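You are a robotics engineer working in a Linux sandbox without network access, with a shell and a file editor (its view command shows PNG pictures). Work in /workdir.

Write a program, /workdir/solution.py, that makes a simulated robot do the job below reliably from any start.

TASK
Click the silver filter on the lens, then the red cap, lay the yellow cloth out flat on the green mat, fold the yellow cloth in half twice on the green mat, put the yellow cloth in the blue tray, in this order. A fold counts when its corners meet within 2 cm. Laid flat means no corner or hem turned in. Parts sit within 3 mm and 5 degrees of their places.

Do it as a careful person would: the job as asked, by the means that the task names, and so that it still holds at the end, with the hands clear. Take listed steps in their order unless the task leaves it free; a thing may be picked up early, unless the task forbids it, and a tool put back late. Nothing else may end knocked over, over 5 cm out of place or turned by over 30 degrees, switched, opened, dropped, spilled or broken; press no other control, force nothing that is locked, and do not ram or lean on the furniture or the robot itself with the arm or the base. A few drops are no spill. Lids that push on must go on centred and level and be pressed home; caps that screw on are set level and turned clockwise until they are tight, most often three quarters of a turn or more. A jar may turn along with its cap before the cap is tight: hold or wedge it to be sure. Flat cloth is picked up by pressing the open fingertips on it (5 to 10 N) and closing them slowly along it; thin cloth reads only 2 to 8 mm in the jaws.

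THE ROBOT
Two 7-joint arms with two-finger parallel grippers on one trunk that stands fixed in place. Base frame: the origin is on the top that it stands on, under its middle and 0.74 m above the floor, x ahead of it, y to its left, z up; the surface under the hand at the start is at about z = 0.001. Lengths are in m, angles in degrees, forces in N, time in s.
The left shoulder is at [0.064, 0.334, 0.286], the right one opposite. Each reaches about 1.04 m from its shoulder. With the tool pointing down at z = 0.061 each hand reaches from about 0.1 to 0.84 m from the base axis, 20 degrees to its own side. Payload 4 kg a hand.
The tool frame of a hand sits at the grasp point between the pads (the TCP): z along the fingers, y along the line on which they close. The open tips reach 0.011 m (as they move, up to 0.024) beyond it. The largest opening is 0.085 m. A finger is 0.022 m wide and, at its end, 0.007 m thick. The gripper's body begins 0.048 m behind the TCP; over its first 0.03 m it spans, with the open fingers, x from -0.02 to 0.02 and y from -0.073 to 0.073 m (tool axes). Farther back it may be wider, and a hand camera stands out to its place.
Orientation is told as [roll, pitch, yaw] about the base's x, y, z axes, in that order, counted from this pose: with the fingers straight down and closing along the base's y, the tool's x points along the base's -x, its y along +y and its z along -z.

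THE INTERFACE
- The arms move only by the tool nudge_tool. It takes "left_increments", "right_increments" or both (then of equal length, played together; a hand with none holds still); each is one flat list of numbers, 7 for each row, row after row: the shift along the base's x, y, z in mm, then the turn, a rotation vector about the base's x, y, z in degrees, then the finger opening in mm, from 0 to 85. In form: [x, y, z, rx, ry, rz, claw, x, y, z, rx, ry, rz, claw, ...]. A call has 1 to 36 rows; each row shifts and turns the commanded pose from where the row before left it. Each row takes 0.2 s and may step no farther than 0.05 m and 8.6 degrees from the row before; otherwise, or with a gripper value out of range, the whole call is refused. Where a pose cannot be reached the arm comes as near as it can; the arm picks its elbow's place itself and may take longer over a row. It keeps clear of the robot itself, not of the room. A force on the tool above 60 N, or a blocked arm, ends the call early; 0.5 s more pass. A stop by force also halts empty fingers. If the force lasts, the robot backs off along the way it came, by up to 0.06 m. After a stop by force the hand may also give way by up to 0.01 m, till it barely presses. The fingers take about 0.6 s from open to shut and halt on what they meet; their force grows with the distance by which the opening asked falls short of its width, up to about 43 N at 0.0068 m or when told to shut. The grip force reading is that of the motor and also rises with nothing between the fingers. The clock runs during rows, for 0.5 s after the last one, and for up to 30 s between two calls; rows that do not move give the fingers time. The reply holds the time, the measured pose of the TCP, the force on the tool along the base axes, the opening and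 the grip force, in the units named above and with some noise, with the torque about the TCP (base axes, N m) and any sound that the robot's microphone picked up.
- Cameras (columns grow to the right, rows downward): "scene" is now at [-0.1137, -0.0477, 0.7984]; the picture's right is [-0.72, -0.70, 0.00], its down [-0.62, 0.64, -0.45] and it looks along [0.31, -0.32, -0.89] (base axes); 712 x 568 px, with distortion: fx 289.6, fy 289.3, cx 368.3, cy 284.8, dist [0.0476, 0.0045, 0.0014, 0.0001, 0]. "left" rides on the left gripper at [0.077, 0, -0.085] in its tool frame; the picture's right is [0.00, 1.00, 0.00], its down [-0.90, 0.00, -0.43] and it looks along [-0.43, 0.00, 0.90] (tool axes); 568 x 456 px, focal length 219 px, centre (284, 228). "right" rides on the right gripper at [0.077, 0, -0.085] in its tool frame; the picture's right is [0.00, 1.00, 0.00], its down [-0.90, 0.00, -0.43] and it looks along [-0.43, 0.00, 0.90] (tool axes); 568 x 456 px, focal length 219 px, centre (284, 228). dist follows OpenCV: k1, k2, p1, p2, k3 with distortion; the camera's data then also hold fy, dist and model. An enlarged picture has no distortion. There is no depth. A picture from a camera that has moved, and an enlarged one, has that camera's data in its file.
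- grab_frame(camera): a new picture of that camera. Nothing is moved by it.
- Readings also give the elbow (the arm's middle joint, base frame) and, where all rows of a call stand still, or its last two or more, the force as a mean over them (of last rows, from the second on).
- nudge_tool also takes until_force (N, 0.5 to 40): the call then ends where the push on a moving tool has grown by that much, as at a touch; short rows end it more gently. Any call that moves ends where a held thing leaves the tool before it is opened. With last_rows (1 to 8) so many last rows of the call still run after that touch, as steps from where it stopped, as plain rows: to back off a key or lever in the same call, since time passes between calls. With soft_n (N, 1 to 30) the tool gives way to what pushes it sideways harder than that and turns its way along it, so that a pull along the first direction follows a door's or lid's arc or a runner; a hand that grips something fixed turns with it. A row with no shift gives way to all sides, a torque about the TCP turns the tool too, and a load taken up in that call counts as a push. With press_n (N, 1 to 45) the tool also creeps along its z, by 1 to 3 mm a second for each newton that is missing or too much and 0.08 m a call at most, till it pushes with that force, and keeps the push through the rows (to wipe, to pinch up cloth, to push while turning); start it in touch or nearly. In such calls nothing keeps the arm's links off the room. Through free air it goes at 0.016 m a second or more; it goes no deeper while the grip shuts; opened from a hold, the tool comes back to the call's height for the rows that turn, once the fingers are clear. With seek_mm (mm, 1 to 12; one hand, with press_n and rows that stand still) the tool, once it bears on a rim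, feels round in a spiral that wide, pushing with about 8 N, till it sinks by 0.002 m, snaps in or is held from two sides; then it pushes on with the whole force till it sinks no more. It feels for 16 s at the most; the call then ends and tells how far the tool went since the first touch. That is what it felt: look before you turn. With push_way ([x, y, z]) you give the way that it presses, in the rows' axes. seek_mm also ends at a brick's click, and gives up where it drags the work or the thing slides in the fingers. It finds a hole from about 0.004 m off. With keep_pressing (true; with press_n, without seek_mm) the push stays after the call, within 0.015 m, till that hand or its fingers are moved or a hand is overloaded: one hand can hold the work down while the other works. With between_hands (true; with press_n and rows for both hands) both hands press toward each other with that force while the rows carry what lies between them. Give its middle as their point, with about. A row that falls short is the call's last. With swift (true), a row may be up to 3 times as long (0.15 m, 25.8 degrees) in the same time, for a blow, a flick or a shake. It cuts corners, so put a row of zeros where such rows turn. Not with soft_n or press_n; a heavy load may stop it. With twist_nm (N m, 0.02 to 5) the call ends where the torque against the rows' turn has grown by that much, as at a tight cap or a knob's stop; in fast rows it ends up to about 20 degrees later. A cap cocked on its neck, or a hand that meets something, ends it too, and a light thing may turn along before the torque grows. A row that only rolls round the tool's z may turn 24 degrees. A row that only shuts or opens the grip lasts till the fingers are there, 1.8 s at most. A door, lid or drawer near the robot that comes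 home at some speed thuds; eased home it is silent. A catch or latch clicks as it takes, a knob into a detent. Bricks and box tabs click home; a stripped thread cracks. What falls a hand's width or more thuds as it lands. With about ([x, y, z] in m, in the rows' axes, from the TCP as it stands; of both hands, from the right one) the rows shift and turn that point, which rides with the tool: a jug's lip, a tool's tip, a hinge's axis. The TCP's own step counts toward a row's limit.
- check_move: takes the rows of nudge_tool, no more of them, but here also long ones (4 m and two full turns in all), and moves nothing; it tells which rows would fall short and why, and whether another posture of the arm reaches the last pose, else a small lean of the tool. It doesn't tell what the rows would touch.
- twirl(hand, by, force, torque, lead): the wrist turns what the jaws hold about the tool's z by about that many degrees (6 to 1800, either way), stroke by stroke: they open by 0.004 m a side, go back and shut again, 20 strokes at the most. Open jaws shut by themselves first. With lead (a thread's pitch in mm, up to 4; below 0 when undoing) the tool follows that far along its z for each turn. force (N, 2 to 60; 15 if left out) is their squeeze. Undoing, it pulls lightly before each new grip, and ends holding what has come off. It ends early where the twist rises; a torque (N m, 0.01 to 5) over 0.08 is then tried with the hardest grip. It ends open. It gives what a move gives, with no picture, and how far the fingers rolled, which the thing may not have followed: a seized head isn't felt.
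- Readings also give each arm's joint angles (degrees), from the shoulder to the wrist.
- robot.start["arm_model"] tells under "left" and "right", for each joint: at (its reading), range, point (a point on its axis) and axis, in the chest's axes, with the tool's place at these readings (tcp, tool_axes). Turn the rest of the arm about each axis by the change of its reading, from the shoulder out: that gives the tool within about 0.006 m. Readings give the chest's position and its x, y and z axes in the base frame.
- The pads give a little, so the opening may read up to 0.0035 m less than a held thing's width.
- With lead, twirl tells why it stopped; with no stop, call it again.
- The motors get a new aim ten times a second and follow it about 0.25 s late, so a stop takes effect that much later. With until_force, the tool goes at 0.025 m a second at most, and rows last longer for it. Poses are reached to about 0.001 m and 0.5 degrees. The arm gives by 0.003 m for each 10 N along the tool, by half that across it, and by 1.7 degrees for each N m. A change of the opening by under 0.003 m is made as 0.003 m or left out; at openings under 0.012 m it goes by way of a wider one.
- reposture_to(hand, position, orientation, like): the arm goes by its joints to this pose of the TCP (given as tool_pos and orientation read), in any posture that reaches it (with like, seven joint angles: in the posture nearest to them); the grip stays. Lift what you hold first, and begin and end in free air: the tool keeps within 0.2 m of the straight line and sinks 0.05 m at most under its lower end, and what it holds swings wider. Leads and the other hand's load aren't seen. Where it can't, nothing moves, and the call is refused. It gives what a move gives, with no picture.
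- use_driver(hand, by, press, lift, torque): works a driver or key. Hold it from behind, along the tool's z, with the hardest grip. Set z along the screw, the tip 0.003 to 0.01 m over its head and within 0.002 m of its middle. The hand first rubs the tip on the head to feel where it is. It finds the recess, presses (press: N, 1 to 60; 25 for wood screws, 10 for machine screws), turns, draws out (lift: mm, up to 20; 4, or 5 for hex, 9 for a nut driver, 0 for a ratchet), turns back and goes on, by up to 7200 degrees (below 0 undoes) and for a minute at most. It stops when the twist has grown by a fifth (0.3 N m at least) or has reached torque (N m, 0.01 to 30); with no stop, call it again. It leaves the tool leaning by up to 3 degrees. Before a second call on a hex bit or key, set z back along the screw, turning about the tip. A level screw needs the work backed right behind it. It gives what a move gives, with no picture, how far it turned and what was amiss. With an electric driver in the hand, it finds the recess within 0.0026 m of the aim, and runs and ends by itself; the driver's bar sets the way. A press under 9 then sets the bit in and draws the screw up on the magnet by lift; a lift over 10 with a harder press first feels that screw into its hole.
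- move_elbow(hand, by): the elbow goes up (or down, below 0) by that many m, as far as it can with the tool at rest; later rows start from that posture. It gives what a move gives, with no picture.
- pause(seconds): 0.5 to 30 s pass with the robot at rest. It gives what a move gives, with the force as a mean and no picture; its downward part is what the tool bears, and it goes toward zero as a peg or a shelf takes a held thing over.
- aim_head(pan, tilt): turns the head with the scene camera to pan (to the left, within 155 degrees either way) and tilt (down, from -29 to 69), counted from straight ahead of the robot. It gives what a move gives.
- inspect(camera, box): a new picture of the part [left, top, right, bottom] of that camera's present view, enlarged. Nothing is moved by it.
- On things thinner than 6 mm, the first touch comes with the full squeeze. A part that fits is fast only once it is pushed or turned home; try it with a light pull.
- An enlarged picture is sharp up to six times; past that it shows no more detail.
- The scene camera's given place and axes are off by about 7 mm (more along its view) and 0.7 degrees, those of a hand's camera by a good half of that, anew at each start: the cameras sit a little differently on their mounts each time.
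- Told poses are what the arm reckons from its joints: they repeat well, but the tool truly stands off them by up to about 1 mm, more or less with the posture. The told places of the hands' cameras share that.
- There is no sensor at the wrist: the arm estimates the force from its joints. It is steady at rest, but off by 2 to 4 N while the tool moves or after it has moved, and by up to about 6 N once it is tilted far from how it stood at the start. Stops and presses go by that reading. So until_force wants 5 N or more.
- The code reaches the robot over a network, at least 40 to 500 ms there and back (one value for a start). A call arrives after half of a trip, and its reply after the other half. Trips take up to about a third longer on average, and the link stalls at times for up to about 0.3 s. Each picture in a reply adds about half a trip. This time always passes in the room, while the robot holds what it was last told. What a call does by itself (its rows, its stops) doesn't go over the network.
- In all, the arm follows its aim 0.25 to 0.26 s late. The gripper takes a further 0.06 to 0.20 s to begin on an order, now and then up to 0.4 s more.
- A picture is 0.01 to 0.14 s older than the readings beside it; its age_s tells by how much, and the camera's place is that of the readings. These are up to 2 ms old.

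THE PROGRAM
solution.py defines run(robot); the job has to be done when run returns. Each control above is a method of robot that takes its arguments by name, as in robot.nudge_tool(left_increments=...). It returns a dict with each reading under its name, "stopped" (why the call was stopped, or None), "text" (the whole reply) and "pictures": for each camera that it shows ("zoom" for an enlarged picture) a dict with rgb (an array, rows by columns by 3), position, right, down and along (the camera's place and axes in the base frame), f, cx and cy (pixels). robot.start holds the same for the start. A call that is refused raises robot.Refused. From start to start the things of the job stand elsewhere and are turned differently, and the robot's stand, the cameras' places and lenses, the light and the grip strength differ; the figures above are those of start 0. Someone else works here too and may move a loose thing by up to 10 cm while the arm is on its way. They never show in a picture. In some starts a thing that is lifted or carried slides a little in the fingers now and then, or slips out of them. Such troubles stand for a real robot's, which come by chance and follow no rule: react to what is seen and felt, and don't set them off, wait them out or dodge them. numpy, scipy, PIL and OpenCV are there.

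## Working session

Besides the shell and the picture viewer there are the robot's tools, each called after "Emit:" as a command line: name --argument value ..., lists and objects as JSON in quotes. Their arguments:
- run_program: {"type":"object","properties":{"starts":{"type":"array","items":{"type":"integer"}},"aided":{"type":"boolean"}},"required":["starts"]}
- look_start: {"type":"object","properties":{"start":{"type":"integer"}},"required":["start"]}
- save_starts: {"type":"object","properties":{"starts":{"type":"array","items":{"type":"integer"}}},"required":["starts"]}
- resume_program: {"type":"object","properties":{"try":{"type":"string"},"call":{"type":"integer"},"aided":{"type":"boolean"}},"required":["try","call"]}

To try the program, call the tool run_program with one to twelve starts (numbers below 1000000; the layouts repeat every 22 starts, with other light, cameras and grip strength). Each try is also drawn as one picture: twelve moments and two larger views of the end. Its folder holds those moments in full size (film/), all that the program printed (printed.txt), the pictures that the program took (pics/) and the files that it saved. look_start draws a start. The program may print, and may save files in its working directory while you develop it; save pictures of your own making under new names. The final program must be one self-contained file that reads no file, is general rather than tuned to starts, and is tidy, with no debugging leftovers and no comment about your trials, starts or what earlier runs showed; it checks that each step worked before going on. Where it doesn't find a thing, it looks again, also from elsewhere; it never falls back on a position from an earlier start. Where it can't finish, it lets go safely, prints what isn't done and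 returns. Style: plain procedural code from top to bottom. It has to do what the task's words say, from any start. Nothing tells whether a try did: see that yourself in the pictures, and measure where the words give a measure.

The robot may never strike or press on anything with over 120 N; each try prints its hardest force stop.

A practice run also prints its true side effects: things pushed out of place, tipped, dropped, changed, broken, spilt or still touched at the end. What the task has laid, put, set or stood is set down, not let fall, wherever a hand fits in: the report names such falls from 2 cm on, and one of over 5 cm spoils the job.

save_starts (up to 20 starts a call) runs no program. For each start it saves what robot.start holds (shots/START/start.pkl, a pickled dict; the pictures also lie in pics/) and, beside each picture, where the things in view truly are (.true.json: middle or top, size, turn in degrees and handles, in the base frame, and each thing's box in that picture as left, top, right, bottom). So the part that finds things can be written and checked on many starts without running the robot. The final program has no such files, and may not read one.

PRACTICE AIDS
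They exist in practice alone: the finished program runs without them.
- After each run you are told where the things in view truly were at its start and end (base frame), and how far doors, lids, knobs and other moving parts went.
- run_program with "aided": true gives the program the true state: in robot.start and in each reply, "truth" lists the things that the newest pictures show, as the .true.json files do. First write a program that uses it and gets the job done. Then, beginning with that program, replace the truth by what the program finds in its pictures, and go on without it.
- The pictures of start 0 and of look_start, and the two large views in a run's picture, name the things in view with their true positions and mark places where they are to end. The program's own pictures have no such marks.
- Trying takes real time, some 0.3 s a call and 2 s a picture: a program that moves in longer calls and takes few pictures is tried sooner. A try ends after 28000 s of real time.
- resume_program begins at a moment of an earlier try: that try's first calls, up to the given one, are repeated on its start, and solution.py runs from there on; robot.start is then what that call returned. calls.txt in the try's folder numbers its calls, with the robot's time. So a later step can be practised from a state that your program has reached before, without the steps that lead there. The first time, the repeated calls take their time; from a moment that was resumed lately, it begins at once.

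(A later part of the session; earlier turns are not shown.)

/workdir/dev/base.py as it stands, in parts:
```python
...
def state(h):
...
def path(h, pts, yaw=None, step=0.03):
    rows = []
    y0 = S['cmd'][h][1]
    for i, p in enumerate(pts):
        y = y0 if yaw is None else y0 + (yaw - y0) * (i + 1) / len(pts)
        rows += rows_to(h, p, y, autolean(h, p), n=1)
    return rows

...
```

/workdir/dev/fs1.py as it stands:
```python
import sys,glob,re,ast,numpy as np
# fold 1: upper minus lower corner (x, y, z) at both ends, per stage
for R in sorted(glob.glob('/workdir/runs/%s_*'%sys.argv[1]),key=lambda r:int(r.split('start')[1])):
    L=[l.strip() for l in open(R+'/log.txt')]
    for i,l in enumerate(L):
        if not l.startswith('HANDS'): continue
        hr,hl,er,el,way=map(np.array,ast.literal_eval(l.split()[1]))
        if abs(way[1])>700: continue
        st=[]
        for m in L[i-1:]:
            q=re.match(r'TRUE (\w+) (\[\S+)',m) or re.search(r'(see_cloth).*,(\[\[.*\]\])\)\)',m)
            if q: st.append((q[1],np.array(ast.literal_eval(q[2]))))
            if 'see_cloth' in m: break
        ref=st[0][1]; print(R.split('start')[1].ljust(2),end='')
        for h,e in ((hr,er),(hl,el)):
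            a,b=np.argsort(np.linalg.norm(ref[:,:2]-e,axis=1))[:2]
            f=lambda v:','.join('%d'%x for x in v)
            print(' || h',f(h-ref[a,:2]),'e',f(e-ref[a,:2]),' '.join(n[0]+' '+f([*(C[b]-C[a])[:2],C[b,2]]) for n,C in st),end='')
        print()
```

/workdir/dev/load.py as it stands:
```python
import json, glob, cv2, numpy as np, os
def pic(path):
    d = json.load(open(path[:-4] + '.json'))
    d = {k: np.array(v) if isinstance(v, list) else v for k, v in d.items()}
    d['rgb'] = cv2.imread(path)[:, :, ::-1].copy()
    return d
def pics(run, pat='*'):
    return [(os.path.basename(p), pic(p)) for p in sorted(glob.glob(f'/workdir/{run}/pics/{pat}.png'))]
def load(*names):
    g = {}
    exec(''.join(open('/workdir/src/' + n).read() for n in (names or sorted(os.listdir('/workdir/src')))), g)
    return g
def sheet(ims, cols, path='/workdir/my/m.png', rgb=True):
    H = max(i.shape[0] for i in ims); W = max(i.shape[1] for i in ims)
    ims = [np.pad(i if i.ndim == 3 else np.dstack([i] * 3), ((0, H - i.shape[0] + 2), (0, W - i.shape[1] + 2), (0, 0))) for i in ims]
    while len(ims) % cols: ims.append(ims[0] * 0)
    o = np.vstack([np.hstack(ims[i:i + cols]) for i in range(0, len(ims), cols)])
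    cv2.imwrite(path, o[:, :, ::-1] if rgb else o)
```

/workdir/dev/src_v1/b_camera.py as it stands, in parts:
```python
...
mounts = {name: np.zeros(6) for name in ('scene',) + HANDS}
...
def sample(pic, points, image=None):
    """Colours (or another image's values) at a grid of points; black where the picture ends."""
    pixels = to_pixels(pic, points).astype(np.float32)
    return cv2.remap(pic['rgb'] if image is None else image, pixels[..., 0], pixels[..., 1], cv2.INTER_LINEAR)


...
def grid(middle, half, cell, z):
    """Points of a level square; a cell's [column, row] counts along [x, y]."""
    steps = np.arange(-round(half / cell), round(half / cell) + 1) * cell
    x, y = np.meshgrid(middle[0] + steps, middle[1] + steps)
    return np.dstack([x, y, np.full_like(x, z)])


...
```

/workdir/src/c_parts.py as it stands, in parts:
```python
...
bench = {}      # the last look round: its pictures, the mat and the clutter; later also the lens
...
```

Emit:
run_program --starts '[0,1,2,8,10,11,13,16]' --aided true

```text
start 0: the program ran to its end; ended at 352 s after 117 calls; force stops 0; side effects: none; picture: runs/103_start0/film.png
truly, at the start (base frame, m): zoom lens middle [0.356, -0.072, 0.033], turned 12.0 degrees; silver filter middle [0.258, -0.094, 0.011], turned -125.0 degrees; red cap middle [0.036, -0.14, 0.008], turned 4.0 degrees; yellow cloth middle [0.236, -0.431, 0.012], its own corners [[0.076, -0.447, 0.014], [0.157, -0.63, 0.003], [0.346, -0.377, 0.003], [0.374, -0.277, 0.01]], 43% lying open; green mat top [0.228, -0.43, 0.002], turned 90.0 degrees; lens tray top [0.14, -0.83, 0.004], turned -93.0 degrees; dust blower middle [0.568, -0.37, 0.063], turned 90.0 degrees; white stock carton middle [0.558, -0.6, 0.038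], turned -84.0 degrees; dusting brush middle [0.548, -0.481, 0.004], turned -65.0 degrees; white stock carton middle [0.57, -0.678, 0.038], turned -93.0 degrees; white stock carton middle [0.563, -0.24, 0.03], turned -86.0 degrees; white stock carton middle [0.558, -0.756, 0.038], turned -88.0 degrees
truly, at the end (base frame, m): zoom lens middle [0.356, -0.072, 0.033], turned 12.0 degrees; silver filter middle [0.258, -0.094, 0.011], turned -125.0 degrees; red cap middle [0.036, -0.14, 0.008], turned 4.0 degrees; yellow cloth middle [0.368, -0.257, 0.012], its own corners [[0.261, -0.346, 0.007], [0.274, -0.343, 0.003], [0.314, -0.318, 0.003], [0.3, -0.299, 0.003]], 27% lying open; green mat top [0.228, -0.43, 0.002], turned 90.0 degrees; lens tray top [0.14, -0.83, 0.004], turned -93.0 degrees; wiring chart middle [0.517, 0.315, 0.133], turned -90.0 degrees; dust blower middle [0.568, -0.37, 0.063], turned 90.0 degrees; dusting brush middle [0.548, -0.481, 0.004], turned -65.0 degrees; white stock carton middle [0.558, -0.6, 0.038], turned -84.0 degrees; white stock carton middle [0.563, -0.24, 0.03], turned -86.0 degrees; blue patch plug middle [0.138, 0.095, 0.008], turned -25.0 degrees; green patch plug middle [0.103, 0.12, 0.008], turned -25.0 degrees

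start 1: the program ran to its end; ended at 515 s after 135 calls; force stops 0; side effects: none; picture: runs/103_start1/film.png
truly, at the start (base frame, m): zoom lens middle [0.279, -0.128, 0.033], turned 11.0 degrees; silver filter middle [0.104, -0.129, 0.011], turned -93.0 degrees; red cap middle [0.191, -0.051, 0.007], turned -89.0 degrees; yellow cloth middle [0.192, -0.42, 0.012], its own corners [[0.036, -0.458, 0.015], [0.142, -0.629, 0.003], [0.293, -0.351, 0.003], [0.306, -0.248, 0.01]], 43% lying open; green mat top [0.228, -0.43, 0.002], turned 90.0 degrees; lens tray top [0.116, -0.829, 0.004], turned -92.0 degrees; white stock carton middle [0.563, -0.24, 0.03], turned -86.0 degrees; dust blower middle [0.568, -0.37, 0.063], turned 90.0 degrees; white stock carton middle [0.558, -0.6, 0.038], turned -84.0 degrees; dusting brush middle [0.549, -0.481, 0.004], turned -65.0 degrees; wiring chart middle [0.517, 0.315, 0.133], turned -90.0 degrees; white stock carton middle [0.57, -0.678, 0.038], turned -93.0 degrees
truly, at the end (base frame, m): zoom lens middle [0.279, -0.128, 0.033], turned 11.0 degrees; silver filter middle [0.104, -0.129, 0.011], turned -93.0 degrees; red cap middle [0.191, -0.051, 0.007], turned -89.0 degrees; yellow cloth middle [0.165, -0.388, 0.014], its own corners [[0.152, -0.484, 0.017], [0.135, -0.548, 0.005], [0.197, -0.224, 0.011], [0.186, -0.337, 0.003]], 28% lying open; green mat top [0.228, -0.43, 0.002], turned 90.0 degrees; lens tray top [0.116, -0.829, 0.004], turned -92.0 degrees; wiring chart middle [0.517, 0.315, 0.133], turned -90.0 degrees; dust blower middle [0.568, -0.37, 0.063], turned 90.0 degrees; dusting brush middle [0.549, -0.481, 0.004], turned -65.0 degrees; white stock carton middle [0.558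, -0.6, 0.038], turned -84.0 degrees; blue patch plug middle [0.138, 0.095, 0.008], turned -25.0 degrees; white stock carton middle [0.563, -0.24, 0.03], turned -86.0 degrees; green patch plug middle [0.103, 0.12, 0.008], turned -25.0 degrees

start 2: the program ran to its end; ended at 399 s after 125 calls; force stops 0; side effects: none; picture: runs/103_start2/film.png
truly, at the start (base frame, m): zoom lens middle [0.224, -0.127, 0.033], turned 80.0 degrees; silver filter middle [0.352, -0.07, 0.011], turned 91.0 degrees; red cap middle [0.133, -0.03, 0.007], turned -67.0 degrees; yellow cloth middle [0.205, -0.415, 0.012], its own corners [[0.057, -0.475, 0.016], [0.184, -0.629, 0.003], [0.297, -0.334, 0.003], [0.296, -0.23, 0.011]], 43% lying open; green mat top [0.228, -0.43, 0.002], turned 90.0 degrees; lens tray top [0.195, -0.834, 0.004], turned -86.0 degrees; white stock carton middle [0.558, -0.6, 0.038], turned -84.0 degrees; white stock carton middle [0.57, -0.678, 0.038], turned -93.0 degrees; white stock carton middle [0.558, -0.756, 0.038], turned -88.0 degrees; dusting brush middle [0.548, -0.481, 0.004], turned -65.0 degrees; white stock carton middle [0.57, -0.834, 0.038], turned -99.0 degrees; dust blower middle [0.568, -0.37, 0.063], turned 90.0 degrees; white stock carton middle [0.563, -0.24, 0.03], turned -86.0 degrees
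truly, at the end (base frame, m): zoom lens middle [0.224, -0.127, 0.033], turned 80.0 degrees; silver filter middle [0.352, -0.07, 0.011], turned 91.0 degrees; red cap middle [0.133, -0.03, 0.007], turned -67.0 degrees; yellow cloth middle [0.364, -0.256, 0.011], its own corners [[0.265, -0.38, 0.003], [0.293, -0.368, 0.011], [0.317, -0.318, 0.003], [0.307, -0.285, 0.003]], 28% lying open; green mat top [0.228, -0.43, 0.002], turned 90.0 degrees; lens tray top [0.195, -0.834, 0.004], turned -86.0 degrees; wiring chart middle [0.517, 0.315, 0.133], turned -90.0 degrees; blue patch plug middle [0.138, 0.095, 0.008], turned -25.0 degrees; green patch plug middle [0.103, 0.12, 0.008], turned -25.0 degrees; yellow patch plug middle [0.068, 0.075, 0.008], turned -25.0 degrees; white patch plug middle [0.033, 0.13, 0.008], turned -25.0 degrees; red patch plug middle [-0.002, 0.085, 0.008], turned -25.0 degrees

start 8: the program ran to its end; ended at 479 s after 143 calls; force stops 0; side effects: none; picture: runs/103_start8/film.png
truly, at the start (base frame, m): zoom lens middle [0.32, -0.108, 0.033], turned 14.0 degrees; silver filter middle [0.175, -0.077, 0.011], turned -94.0 degrees; red cap middle [0.033, -0.103, 0.007], turned -178.0 degrees; yellow cloth middle [0.241, -0.431, 0.012], its own corners [[0.087, -0.478, 0.015], [0.202, -0.643, 0.003], [0.339, -0.359, 0.003], [0.346, -0.254, 0.01]], 43% lying open; green mat top [0.228, -0.43, 0.002], turned 90.0 degrees; lens tray top [0.244, -0.833, 0.004], turned -88.0 degrees; dust blower middle [0.568, -0.37, 0.063], turned 90.0 degrees; dusting brush middle [0.549, -0.481, 0.004], turned -65.0 degrees; white stock carton middle [0.558, -0.6, 0.038], turned -84.0 degrees; white stock carton middle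 [0.563, -0.24, 0.03], turned -86.0 degrees; white stock carton middle [0.57, -0.678, 0.038], turned -93.0 degrees
truly, at the end (base frame, m): zoom lens middle [0.32, -0.108, 0.033], turned 14.0 degrees; silver filter middle [0.175, -0.077, 0.011], turned -94.0 degrees; red cap middle [0.033, -0.103, 0.007], turned -178.0 degrees; yellow cloth middle [0.302, -0.35, 0.003], its own corners [[0.484, -0.533, 0.003], [0.135, -0.517, 0.012], [0.132, -0.177, 0.011], [0.482, -0.182, 0.005]], 100% lying open; green mat top [0.228, -0.43, 0.002], turned 90.0 degrees; lens tray top [0.244, -0.833, 0.004], turned -88.0 degrees; wiring chart middle [0.517, 0.315, 0.133], turned -90.0 degrees; dust blower middle [0.568, -0.37, 0.063], turned 90.0 degrees; dusting brush middle [0.549, -0.481, 0.004], turned -65.0 degrees; white stock carton middle [0.558, -0.6, 0.038], turned -84.0 degrees; white stock carton middle [0.563, -0.24, 0.03], turned -86.0 degrees; blue patch plug middle [0.138, 0.095, 0.008], turned -25.0 degrees; green patch plug middle [0.103, 0.12, 0.008], turned -25.0 degrees

start 10: the program ran to its end; ended at 384 s after 125 calls; force stops 0; side effects: none; picture: runs/103_start10/film.png
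truly, at the start (base frame, m): zoom lens middle [0.255, -0.07, 0.033], turned -179.0 degrees; silver filter middle [0.011, -0.098, 0.012], turned 156.0 degrees; red cap middle [0.167, 0.002, 0.007], turned 136.0 degrees; yellow cloth middle [0.239, -0.358, 0.012], its own corners [[0.098, -0.435, 0.015], [0.244, -0.572, 0.003], [0.32, -0.267, 0.003], [0.307, -0.163, 0.01]], 43% lying open; green mat top [0.228, -0.38, 0.002], turned 90.0 degrees; lens tray top [0.137, -0.777, 0.004], turned -89.0 degrees; white stock carton middle [0.558, -0.55, 0.038], turned -84.0 degrees; dusting brush middle [0.549, -0.431, 0.004], turned -65.0 degrees; dust blower middle [0.568, -0.32, 0.063], turned 90.0 degrees; white stock carton middle [0.57, -0.628, 0.038], turned -93.0 degrees; white stock carton middle [0.558, -0.706, 0.038], turned -88.0 degrees; white stock carton middle [0.563, -0.19, 0.03], turned -86.0 degrees; white stock carton middle [0.57, -0.784, 0.038], turned -99.0 degrees
truly, at the end (base frame, m): zoom lens middle [0.255, -0.07, 0.033], turned -179.0 degrees; silver filter middle [0.011, -0.098, 0.012], turned 156.0 degrees; red cap middle [0.167, 0.002, 0.007], turned 136.0 degrees; yellow cloth middle [0.366, -0.206, 0.011], its own corners [[0.267, -0.32, 0.011], [0.274, -0.319, 0.004], [0.329, -0.261, 0.003], [0.291, -0.229, 0.003]], 28% lying open; green mat top [0.228, -0.38, 0.002], turned 90.0 degrees; lens tray top [0.137, -0.777, 0.004], turned -89.0 degrees; white stock carton middle [0.558, -0.55, 0.038], turned -84.0 degrees; blue patch plug middle [0.138, 0.145, 0.008], turned -25.0 degrees; dusting brush middle [0.549, -0.431, 0.004], turned -65.0 degrees; dust blower middle [0.568, -0.32, 0.063], turned 90.0 degrees; green patch plug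 middle [0.103, 0.17, 0.008], turned -25.0 degrees; yellow patch plug middle [0.068, 0.125, 0.008], turned -25.0 degrees; white stock carton middle [0.57, -0.628, 0.038], turned -93.0 degrees; white patch plug middle [0.033, 0.18, 0.008], turned -25.0 degrees; white stock carton middle [0.558, -0.706, 0.038], turned -88.0 degrees; wiring chart middle [0.517, 0.365, 0.133], turned -90.0 degrees

start 11: the program ran to its end; ended at 357 s after 120 calls; force stops 0; side effects: none; picture: runs/103_start11/film.png
truly, at the start (base frame, m): zoom lens middle [0.29, -0.135, 0.033], turned 160.0 degrees; silver filter middle [0.143, -0.12, 0.011], turned -12.0 degrees; red cap middle [0.167, 0.017, 0.007], turned 60.0 degrees; yellow cloth middle [0.202, -0.45, 0.012], its own corners [[0.063, -0.529, 0.015], [0.211, -0.664, 0.003], [0.282, -0.356, 0.003], [0.266, -0.253, 0.011]], 43% lying open; green mat top [0.228, -0.43, 0.002], turned 90.0 degrees; lens tray top [0.16, -0.837, 0.004], turned -90.0 degrees; white stock carton middle [0.558, -0.6, 0.038], turned -84.0 degrees; white stock carton middle [0.57, -0.678, 0.038], turned -93.0 degrees; dusting brush middle [0.548, -0.481, 0.004], turned -65.0 degrees; dust blower middle [0.568, -0.37, 0.063], turned 90.0 degrees; white stock carton middle [0.558, -0.756, 0.038], turned -88.0 degrees; white stock carton middle [0.563, -0.24, 0.03], turned -86.0 degrees; white stock carton middle [0.57, -0.834, 0.038], turned -99.0 degrees
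truly, at the end (base frame, m): zoom lens middle [0.29, -0.135, 0.033], turned 160.0 degrees; silver filter middle [0.143, -0.12, 0.011], turned -12.0 degrees; red cap middle [0.167, 0.017, 0.007], turned 60.0 degrees; yellow cloth middle [0.36, -0.261, 0.01], its own corners [[0.27, -0.386, 0.003], [0.273, -0.373, 0.006], [0.299, -0.32, 0.003], [0.282, -0.268, 0.004]], 29% lying open; green mat top [0.228, -0.43, 0.002], turned 90.0 degrees; lens tray top [0.16, -0.837, 0.004], turned -90.0 degrees; wiring chart middle [0.517, 0.315, 0.133], turned -90.0 degrees; blue patch plug middle [0.138, 0.095, 0.008], turned -25.0 degrees; green patch plug middle [0.103, 0.12, 0.008], turned -25.0 degrees; yellow patch plug middle [0.068, 0.075, 0.008], turned -25.0 degrees; white patch plug middle [0.033, 0.13, 0.008], turned -25.0 degrees; red patch plug middle [-0.002, 0.085, 0.008], turned -25.0 degrees

start 13: the program ran to its end; ended at 347 s after 121 calls; force stops 0; side effects: none; picture: runs/103_start13/film.png
truly, at the start (base frame, m): zoom lens middle [0.218, -0.102, 0.033], turned -106.0 degrees; silver filter middle [0.383, -0.082, 0.011], turned 40.0 degrees; red cap middle [0.118, -0.02, 0.007], turned -52.0 degrees; yellow cloth middle [0.237, -0.42, 0.012], its own corners [[0.108, -0.515, 0.015], [0.271, -0.631, 0.003], [0.306, -0.319, 0.003], [0.278, -0.217, 0.011]], 43% lying open; green mat top [0.228, -0.43, 0.002], turned 90.0 degrees; lens tray top [0.142, -0.832, 0.004], turned -95.0 degrees; white stock carton middle [0.558, -0.6, 0.038], turned -84.0 degrees; white stock carton middle [0.57, -0.678, 0.038], turned -93.0 degrees; dusting brush middle [0.549, -0.481, 0.004], turned -65.0 degrees; white stock carton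 middle [0.558, -0.756, 0.038], turned -88.0 degrees; dust blower middle [0.568, -0.37, 0.063], turned 90.0 degrees; white stock carton middle [0.563, -0.24, 0.03], turned -86.0 degrees; white stock carton middle [0.57, -0.834, 0.038], turned -99.0 degrees
truly, at the end (base frame, m): zoom lens middle [0.218, -0.102, 0.033], turned -106.0 degrees; silver filter middle [0.383, -0.082, 0.011], turned 40.0 degrees; red cap middle [0.118, -0.02, 0.007], turned -52.0 degrees; yellow cloth middle [0.377, -0.238, 0.012], its own corners [[0.276, -0.357, 0.003], [0.292, -0.357, 0.003], [0.347, -0.268, 0.003], [0.317, -0.24, 0.011]], 27% lying open; green mat top [0.228, -0.43, 0.002], turned 90.0 degrees; lens tray top [0.142, -0.832, 0.004], turned -95.0 degrees; blue patch plug middle [0.138, 0.095, 0.008], turned -25.0 degrees; dust blower middle [0.568, -0.37, 0.063], turned 90.0 degrees; dusting brush middle [0.549, -0.481, 0.004], turned -65.0 degrees; white stock carton middle [0.558, -0.6, 0.038], turned -84.0 degrees; green patch plug middle [0.103, 0.12, 0.008], turned -25.0 degrees; yellow patch plug middle [0.068, 0.075, 0.008], turned -25.0 degrees; white stock carton middle [0.563, -0.24, 0.03], turned -86.0 degrees; white stock carton middle [0.57, -0.678, 0.038], turned -93.0 degrees; white patch plug middle [0.033, 0.13, 0.008], turned -25.0 degrees; wiring chart middle [0.517, 0.315, 0.133], turned -90.0 degrees

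start 16: the program ran to its end; ended at 451 s after 141 calls; force stops 0; side effects: none; picture: runs/103_start16/film.png
truly, at the start (base frame, m): zoom lens middle [0.327, -0.115, 0.033], turned -40.0 degrees; silver filter middle [0.238, -0.057, 0.011], turned 100.0 degrees; red cap middle [0.063, -0.083, 0.007], turned -76.0 degrees; yellow cloth middle [0.205, -0.458, 0.012], its own corners [[0.061, -0.527, 0.015], [0.198, -0.673, 0.003], [0.292, -0.371, 0.003], [0.284, -0.267, 0.01]], 43% lying open; green mat top [0.228, -0.43, 0.002], turned 90.0 degrees; lens tray top [0.14, -0.829, 0.004], turned -87.0 degrees; dust blower middle [0.568, -0.37, 0.063], turned 90.0 degrees; white stock carton middle [0.558, -0.6, 0.038], turned -84.0 degrees; dusting brush middle [0.549, -0.481, 0.004], turned -65.0 degrees; white stock carton middle [0.57, -0.678, 0.038], turned -93.0 degrees; white stock carton middle [0.563, -0.24, 0.03], turned -86.0 degrees; white stock carton middle [0.558, -0.756, 0.038], turned -88.0 degrees
truly, at the end (base frame, m): zoom lens middle [0.327, -0.115, 0.033], turned -40.0 degrees; silver filter middle [0.238, -0.057, 0.011], turned 100.0 degrees; red cap middle [0.063, -0.083, 0.007], turned -76.0 degrees; yellow cloth middle [0.266, -0.312, 0.007], its own corners [[0.162, -0.506, 0.006], [0.447, -0.457, 0.003], [0.415, -0.161, 0.003], [0.213, -0.207, 0.007]], 70% lying open; green mat top [0.228, -0.43, 0.002], turned 90.0 degrees; lens tray top [0.14, -0.829, 0.004], turned -87.0 degrees; dust blower middle [0.568, -0.37, 0.063], turned 90.0 degrees; blue patch plug middle [0.138, 0.095, 0.008], turned -25.0 degrees; dusting brush middle [0.549, -0.481, 0.004], turned -65.0 degrees; white stock carton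 middle [0.558, -0.6, 0.038], turned -84.0 degrees; green patch plug middle [0.103, 0.12, 0.008], turned -25.0 degrees; yellow patch plug middle [0.068, 0.075, 0.008], turned -25.0 degrees; white stock carton middle [0.563, -0.24, 0.03], turned -86.0 degrees; white stock carton middle [0.57, -0.678, 0.038], turned -93.0 degrees; white patch plug middle [0.033, 0.13, 0.008], turned -25.0 degrees; wiring chart middle [0.517, 0.315, 0.133], turned -90.0 degrees
```

```bash
cd /workdir; python3 dev/lg.py 103; for s in 0 10 11; do grep -E "TRUE|fold" runs/103_start$s/log.txt | cut -c1-150; done; cat dev/t7.py; python3 dev/t7.py 8 0.4 103_start0 103_start2 103_start8 103_start10 103_start11 103_start13
```

```text
0| #24:0.44 D #46:0.73 L #68:1.02 F pinched<> hanging<360/360> {TRUE [[0.251, -0.546, 0.027], [0.253, -0.537, 0.029], [0.268, -0.186, 0.027], [0.256, -0.192, 0.026]} down<10/10> #93:0.53<10/10> F pinched<> hanging<113/128> {TRUE [[0.247, -0.416, 0.082], [0.264, -0.403, 0.066], [0.309, -0.317, 0.02], [0.291, -0.324, 0.035]]} down<59/60> #117:0.27<61/61> {LIMIT}
1| #24:0.43 D !{26 (right ): held thing left tool} {TROUBLE 124 the cloth has slipped from the fingers } #47:0.34 D #69:0.29<342/342> D #91:0.29<317/317> D #113:0.28<322/322> D :0.30<329/329> {LIMIT}
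2| #24:0.43 Dmr #52:0.84 L #74:1.02 F pinched<> hanging<362/362> {TRUE [[0.256, -0.563, 0.029], [0.256, -0.551, 0.029], [0.257, -0.202, 0.025], [0.252, -0.206, 0.027]} down<26/28> #99:0.53<25/28> F pinched<> hanging<104/109> {TRUE [[0.26, -0.41, 0.076], [0.261, -0.427, 0.069], [0.3, -0.335, 0.036], [0.297, -0.337, 0.047]] 0.} down<99/99> #125:0.29<103/103> {LIMIT}
8| #24:0.43 D #46:0.71 Dmrmr #76:0.73 D !{5 (left ): held thing left tool} {TROUBLE 294 the cloth has slipped from the fingers } !{right  out of reach, approached as far as arm can: row 4 (row 4: joint 4 at its end (1 i} #95:0.74 D #117:0.77 Lml :1.04 {LIMIT}
10| #24:0.43 D #50:0.80 L #72:1.01 F pinched<> hanging<356/356> {TRUE [[0.25, -0.51, 0.031], [0.255, -0.503, 0.031], [0.266, -0.154, 0.029], [0.247, -0.159, 0.028]] } down<9/9> #97:0.53<10/10> F pinched<> hanging<120/133> {TRUE [[0.252, -0.375, 0.082], [0.263, -0.368, 0.069], [0.325, -0.274, 0.024], [0.293, -0.294, 0.052]} down<92/92> #125:0.29<94/94> {LIMIT}
11| #24:0.42 D #48:0.84 L #69:1.00 F pinched<> hanging<362/362> {TRUE [[0.244, -0.572, 0.031], [0.247, -0.559, 0.029], [0.258, -0.21, 0.029], [0.25, -0.216, 0.032]] } down<26/27> #94:0.52<25/27> F pinched<> hanging<72/79> {TRUE [[0.271, -0.417, 0.073], [0.275, -0.429, 0.067], [0.292, -0.361, 0.032], [0.29, -0.359, 0.049]]} down<116/116> #120:0.29<118/118> {LIMIT}
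13| #24:0.42 D #46:0.80 L #68:1.00 F pinched<> hanging<361/361> {TRUE [[0.269, -0.545, 0.03], [0.269, -0.536, 0.03], [0.267, -0.184, 0.028], [0.249, -0.192, 0.026]] } down<10/10> #93:0.52<9/10> F pinched<> hanging<143/147> {TRUE [[0.258, -0.4, 0.077], [0.264, -0.405, 0.064], [0.342, -0.289, 0.032], [0.31, -0.297, 0.045]] 0} down<124/124> #121:0.27<123/124> {LIMIT}
16| #26:0.43 D #48:0.73 D #70:0.62 DmrmrmrTROUBLE291thefingersdidnotcatchthecloth[([0.375,-0. #97:0.61 D !{3 (right ): held thing left tool} {TROUBLE 350 the cloth has slipped from the fingers } #115:0.59 D :0.72 {LIMIT}
    fold [(288,-522,90,0,0),(288,-217,90,0,0)] [27, 24]
  TRUE pinched [[132,-548,10],[451,-545,3],[452,-188,3],[129,-193,3]] 0.92
  TRUE hanging [[258,-546,27],[260,-537,29],[274,-186,28],[259,-191,26]] 0.07
  TRUE [[0.251, -0.546, 0.027], [0.253, -0.537, 0.029], [0.268, -0.186, 0.027], [0.256, -0.192, 0.026]] 0.08 0.202
  TRUE down [[274,-544,11],[275,-536,9],[280,-183,3],[272,-190,3]] 0.48
    fold [(308,-368,94,-2,24),(414,-360,274,2,-21)] [41, 41]
  TRUE pinched [[267,-532,11],[274,-526,8],[277,-197,3],[272,-203,3]] 0.45
  TRUE hanging [[248,-403,83],[264,-394,67],[309,-307,23],[291,-313,38]] 0.17
  TRUE [[0.247, -0.416, 0.082], [0.264, -0.403, 0.066], [0.309, -0.317, 0.02], [0.291, -0.324, 0.035]] 0.17 0.208
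  TRUE down [[258,-346,6],[271,-344,3],[311,-318,3],[297,-304,3]] 0.26
    fold [(290,-484,90,0,0),(289,-183,90,0,0)] [26, 26]
  TRUE pinched [[135,-513,11],[450,-512,3],[453,-156,3],[133,-161,3]] 0.92
  TRUE hanging [[253,-510,31],[260,-502,31],[275,-154,29],[255,-159,28]] 0.07
  TRUE [[0.25, -0.51, 0.031], [0.255, -0.503, 0.031], [0.266, -0.154, 0.029], [0.247, -0.159, 0.028]] 0.08 0.205
  TRUE down [[274,-510,15],[274,-502,10],[282,-151,7],[275,-157,8]] 0.49
    fold [(309,-332,93,-1,24),(412,-326,273,1,-24)] [45, 29]
  TRUE pinched [[277,-500,13],[280,-493,9],[282,-162,5],[277,-172,5]] 0.44
  TRUE hanging [[254,-371,81],[265,-364,69],[326,-274,24],[294,-295,52]] 0.17
  TRUE [[0.252, -0.375, 0.082], [0.263, -0.368, 0.069], [0.325, -0.274, 0.024], [0.293, -0.294, 0.052]] 0.17 0.208
  TRUE down [[265,-319,8],[274,-318,4],[328,-261,3],[291,-230,6]] 0.27
    fold [(291,-546,89,0,0),(295,-244,89,0,0)] [24, 27]
  TRUE pinched [[136,-579,3],[451,-570,5],[452,-215,3],[130,-222,3]] 0.92
  TRUE hanging [[251,-572,30],[253,-559,29],[270,-210,29],[261,-216,31]] 0.07
  TRUE [[0.244, -0.572, 0.031], [0.247, -0.559, 0.029], [0.258, -0.21, 0.029], [0.25, -0.216, 0.032]] 0.07 0.205
  TRUE down [[279,-570,3],[303,-559,11],[278,-211,5],[275,-218,5]] 0.49
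    fold [(311,-392,93,-1,24),(412,-387,273,1,-27)] [44, 65]
  TRUE pinched [[282,-563,3],[307,-552,11],[282,-215,3],[278,-225,4]] 0.44
  TRUE hanging [[270,-419,73],[275,-431,67],[292,-362,32],[290,-360,49]] 0.17
  TRUE [[0.271, -0.417, 0.073], [0.275, -0.429, 0.067], [0.292, -0.361, 0.032], [0.29, -0.359, 0.049]] 0.16 0.206
  TRUE down [[268,-384,3],[273,-372,7],[299,-321,3],[283,-268,5]] 0.28
import sys; sys.path.insert(0,'/workdir/dev')
from load import *
import pickle
g=load(); globals().update(g)
ims=[]
for run in sys.argv[3:]:
    st=glob.glob(f'runs/{run}/**/state.pkl',recursive=True)
    b,m=pickle.load(open(st[0],'rb')); mounts.update(m); bench.update(b)
    P=[dict(p,name=n[4:-4]) for n,p in pics('runs/'+run) if n[4:-4] in ('right','left') and not n.startswith('000')]
    P=[p for p in P if p['position'][2]>0.3 and abs(p['position'][0]-0.3)<0.02]
    for a,c in zip(P,P[1:]):
        if abs(a['position'][1]-b['lane']-0.125)<0.02 and abs(c['position'][1]-b['lane']+0.095)<0.02:
            pts,v=top_view([a,c],(0.28,b['lane']),0.26,0.004); v=v.astype(np.uint8).copy()
            O=cloth_outline([a,c],(0.3,b['lane']))
            px=lambda p: tuple(np.int32((np.array(p[:2])-pts[0,0,:2])/CELL+0.5))
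            if O is not None:
                for p,d,an,cl in tips_of(O): cv2.line(v,px(p),px(p+0.03*d),(0,0,255) if cl else (255,0,0),1)
            v=cv2.resize(v[::-1,40:-10],None,fx=float(sys.argv[2]),fy=float(sys.argv[2]),interpolation=cv2.INTER_AREA)
            cv2.putText(v,run[:3]+' '+run[9:],(3,14),0,0.45,(255,255,255)); ims.append(v)
sheet(ims,int(sys.argv[1]))
```

View /workdir/my/m.png

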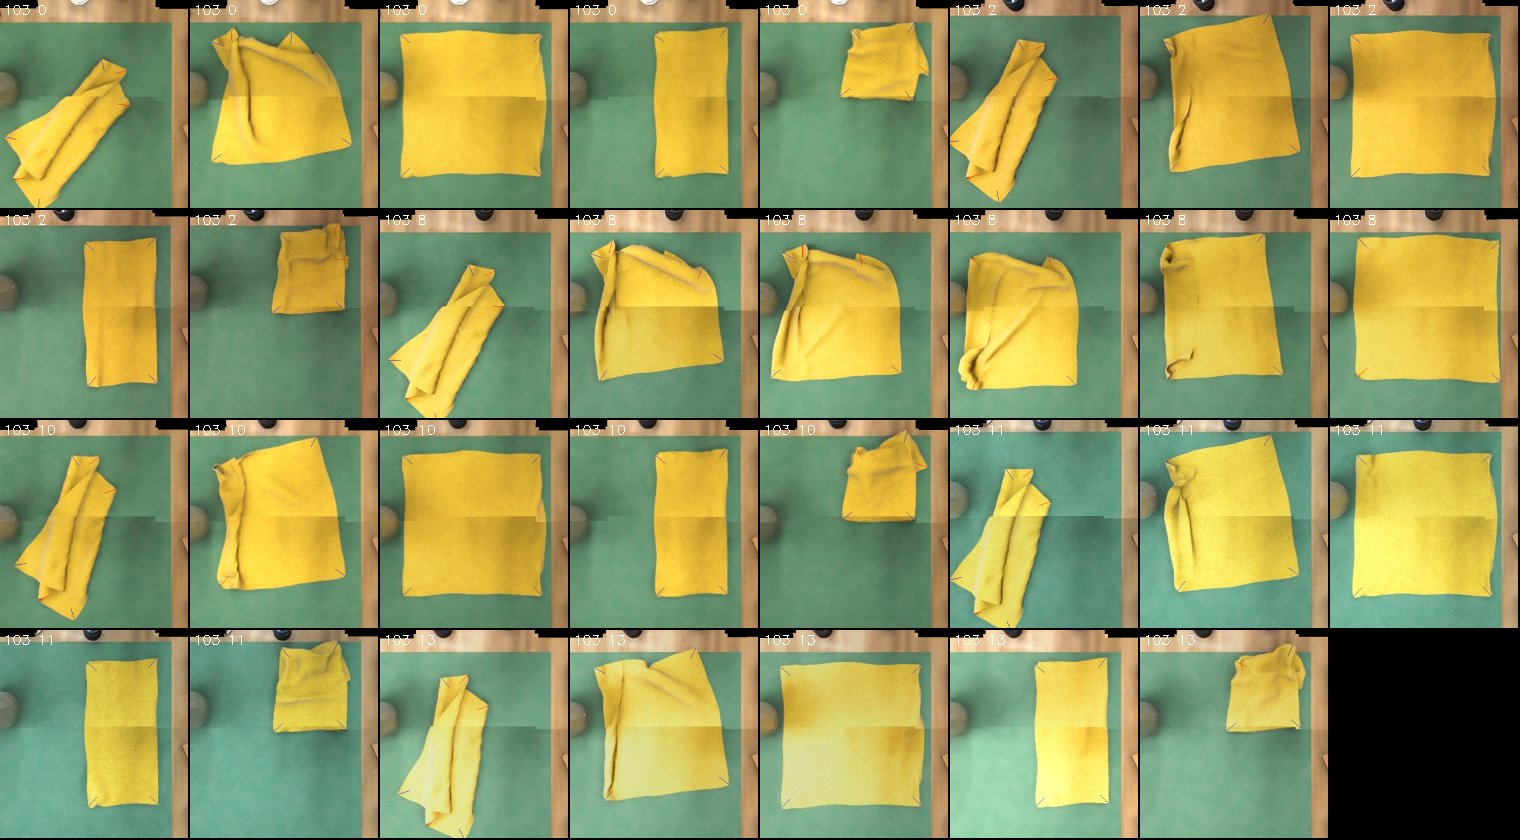

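```bash
cd /workdir; cat dev/fs.py; python3 dev/fs.py 102 2; python3 dev/fs1.py 102; python3 dev/t10.py 102 6 1.0
```

```text
import sys,glob,re,ast,numpy as np
# per fold: corners relative to the right hand's landing place: (ahead, aside, z)
for R in sorted(glob.glob('/workdir/runs/%s_*'%sys.argv[1]),key=lambda r:int(r.split('start')[1])):
    L=[l.strip() for l in open(R+'/log.txt')]
    for i,l in enumerate(L):
        if not l.startswith('HANDS'): continue
        hr,hl,er,el,way=map(np.array,ast.literal_eval(l.split()[1])); way=way/1000
        second=abs(way[1])>0.7
        if second!=(sys.argv[2]=='2'): continue
        h,e=(hr,er) if hr[0]<hl[0] or not second else (hl,el)
        side=np.array([-way[1],way[0]]); side*=np.sign(side@(hr+hl-2*h))
        st=[]
        for m in L[i-1:]:
            q=re.match(r'TRUE (\w+) (\[\S+)',m) or re.search(r'(see_cloth).*,(\[\[.*\]\])\)\)',m)
            if q: st.append((q[1],np.array(ast.literal_eval(q[2]))))
            if 'see_cloth' in m: break
        ref=st[0][1]; order=np.argsort(ref[:,2])
        o=ref[order[0],:2] if second else e
        print(R.split('start')[1].ljust(2),'hand %d seen %d,%d'%((h-o)@way,(e-o)@way,(e-o)@side),end=' ')
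        for n,C in st:
            idx=range(4) if second else [k for k in range(4) if np.linalg.norm(ref[k,:2]-e)<120]
            print('|',n[0],' '.join('%d,%d,%d'%((C[k,:2]-o)@way,(C[k,:2]-o)@side,C[k,2]) for k in idx),end=' ')
        print()
0  hand -34 seen 1,1 | l 0,0,3 -3,6,16 -47,28,26 -44,6,13 | r 0,0,3 -1,5,13 6,24,13 -11,7,29 | s -3,-2,3 -4,2,10 4,24,5 0,4,19 
1  hand -22 seen 12,8 | l 0,0,5 3,4,15 -28,8,39 -48,22,15 | r 0,0,5 4,2,7 4,2,10 0,12,21 | s -1,0,5 3,2,6 4,1,8 -3,7,13 
2  hand -24 seen 11,0 | l 0,0,3 3,-3,13 -24,3,43 -28,16,12 | r 0,0,3 3,-5,7 6,-1,7 -13,17,24 | s -2,0,3 2,-6,6 5,-1,6 -8,9,20 
4  hand -41 seen -6,-35 | l -6,-41,14 0,0,3 -57,-32,14 -65,-19,22 | r -6,-42,14 0,0,3 -42,-32,27 -8,-34,18 | s -8,-47,9 0,0,3 -34,-39,20 -10,-38,11 
6  hand -34 seen 1,0 | l 0,0,4 -2,15,16 -19,5,34 -45,14,13 | r 0,0,4 -1,15,15 -3,0,11 -22,14,27 | s 0,0,4 -1,15,13 -2,0,10 -6,11,20 
10 hand -14 seen 20,18 | l 0,0,3 9,11,10 -3,13,30 -18,36,13 | r 0,0,3 10,10,5 13,4,5 -5,44,25 | s -1,0,3 9,9,5 10,0,6 21,35,18 
11 hand -27 seen 9,10 | l 0,0,3 1,4,14 -44,8,24 -54,20,10 | r -1,0,3 2,2,8 8,4,15 -6,5,25 | s -1,0,3 1,2,8 6,2,11 -7,0,15 
12 hand -26 seen 8,7 | l 0,0,4 1,3,13 -42,5,20 -42,8,18 | r 0,0,4 1,2,10 2,0,21 -10,5,24 | s 0,-3,4 1,-3,5 9,-11,5 16,-1,11 
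13 hand -35 seen 0,0 | l 0,0,3 1,3,7 -49,2,15 -44,10,10 | r 0,0,3 1,3,5 22,4,9 -1,16,26 | s 0,-2,3 1,0,5 24,-5,5 3,3,11 
16 hand -29 seen 6,3 | l 0,0,4 0,1,11 -44,5,23 -53,12,12 | r 0,0,4 0,0,6 3,0,16 -10,-1,22 | s 0,0,4 1,0,7 4,0,13 -10,-4,14 
0  || h 32,36 e 6,-3 l 41,0,13 r 15,2,31 s 11,-5,17 || h 30,-52 e 1,2 l 39,-6,12 r 2,-6,15 s -2,-4,8
1  || h 30,35 e 3,0 l 47,0,11 r 23,-3,28 s 7,-6,14 || h 28,-52 e -1,-2 l 39,-12,10 r 7,-8,18 s 0,-5,11
2  || h 23,32 e -5,-3 l 35,-3,13 r 7,-7,20 s 1,-10,14 || h 29,-51 e 1,0 l 35,-8,10 r -18,-13,13 s -19,-9,9
4  || h 28,44 e 3,3 l 25,0,17 r -3,5,27 s -44,7,16 || h 33,-57 e 3,-2 l 60,-35,33 r 0,-7,10 s 2,-1,7
6  || h 25,39 e 0,0 l 39,10,21 r 19,4,23 s 17,2,16 || h 33,-52 e 2,-1 l 24,-10,11 r 21,-12,26 s -11,-8,15
8  || h 21,30 e -9,-7 l 30,-6,15 r 11,-7,23 s -9,-6,18 || h 25,-57 e -1,0 l 28,-13,15 r 13,-12,26 s -9,-10,12
10 || h 30,38 e 4,-2 l 49,3,12 r 22,-3,23 s 13,-6,14 || h 28,-57 e -2,-3 l 29,-17,8 r -8,-19,18 s -24,-20,9
11 || h 31,35 e 4,-2 l 43,-1,14 r 15,-3,23 s 8,-6,16 || h 30,-51 e 1,-1 l 34,-7,15 r 7,-7,19 s 1,-4,11
12 || h 29,35 e 2,1 l 40,-3,16 r 16,-4,24 s 6,-3,17 || h 23,-50 e -6,-1 l 34,-9,12 r 3,-8,26 s 0,-3,13
13 || h 27,39 e 1,-1 l 40,2,13 r 17,-1,23 s 8,-3,16 || h 29,-50 e 0,2 l 26,-5,13 r -2,-9,18 s -5,-4,12
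16 || h 30,35 e 2,1 l 38,1,15 r 12,0,20 s 3,-1,13 || h 31,-47 e 3,2 l 39,-5,13 r 4,-4,16 s 1,-1,8
```

View /workdir/my/m.png

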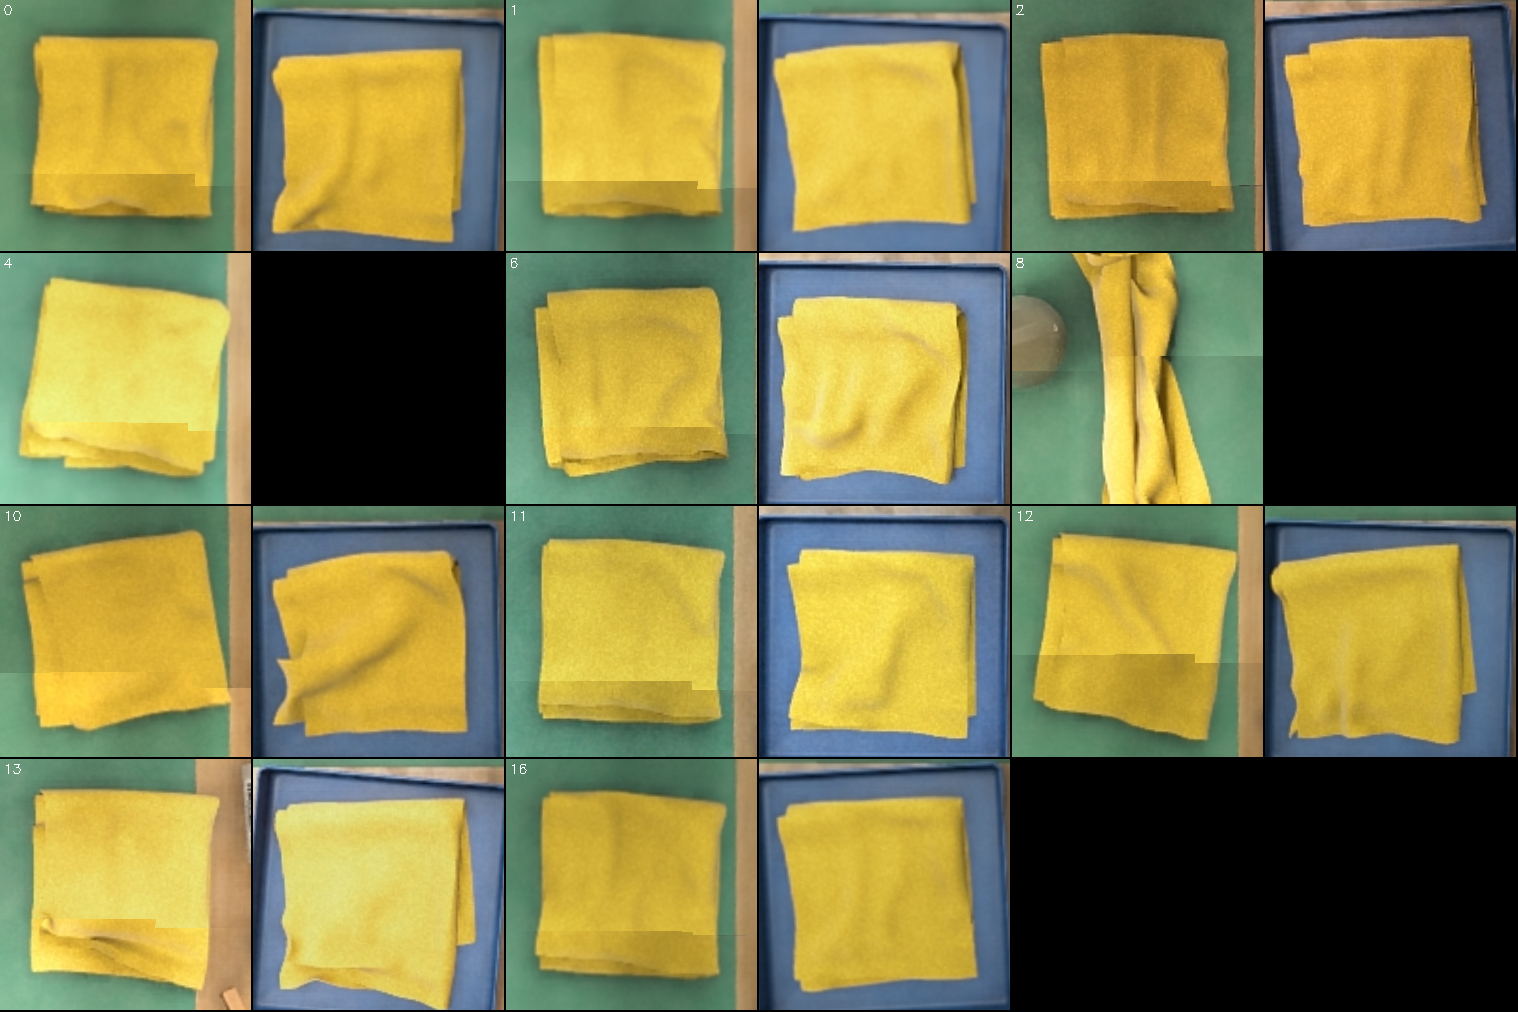

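```bash
cd /workdir; cat dev/mont.py | head -20; ls runs/103_start11/pics | grep png | tail -22 | tr '\n' ' '; cat > dev/t15.py <<'E'
import sys; sys.path.insert(0,'/workdir/dev')
from load import *
import pickle
g=load(); globals().update(g)
ims=[]
for run in sys.argv[1:]:
    b,m=pickle.load(open(f'runs/{run}/state.pkl','rb')); mounts.update(m); bench.update(b)
    A=pics('runs/'+run)
    Z=[p for n,p in A if 'zoom' in n]
    ims.append(cv2.resize(Z[0]['rgb'],(375,300)))
    P=[dict(p,name=n[4:-4]) for n,p in A if n[4:-4] in ('right','left') and not n.startswith('000')]
    P=[p for p in P if p['position'][2]>0.3 and abs(p['position'][0]-0.3)<0.02 and abs(p['position'][1]-b['lane']+0.095)<0.02]
    for p,x in ((P[-3],0.43),(P[-2],0.3)):
        pts=grid((x,b['lane']-0.14),0.06,0.0004,0.004); ims.append(sample(p,pts)[::-1].copy())
sheet(ims,3)
E
python3 dev/t15.py 103_start2 103_start11 103_start0
```

```text
import sys
from PIL import Image, ImageDraw
import os
def mont(files, out, cols=3, scale=1.0):
    ims=[Image.open(f).convert('RGB') for f in files]
    w=int(max(i.width for i in ims)*scale); h=int(max(i.height for i in ims)*scale)
    rows=(len(ims)+cols-1)//cols
    W=Image.new('RGB',(w*cols,h*rows))
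    for k,(i,f) in enumerate(zip(ims,files)):
        i=i.resize((int(i.width*scale),int(i.height*scale)),Image.LANCZOS)
        ImageDraw.Draw(i).text((3,3),'/'.join(f.replace('/pics','').split('/')[-2:]),fill=(255,0,255))
        W.paste(i,((k%cols)*w,(k//cols)*h))
    W.save(out)
if __name__=='__main__':
    mont(sys.argv[4:],sys.argv[1],int(sys.argv[2]),float(sys.argv[3]))
086_right.png 087_scene.png 091_scene.png 094_scene.png 098_scene.png 099_scene.png 100_zoom.png 102_scene.png 105_scene.png 109_right.png 111_right.png 112_scene.png 117_scene.png 120_scene.png 124_scene.png 125_zoom.png 127_scene.png 130_scene.png 134_right.png 137_right.png 139_right.png 140_scene.png 
```

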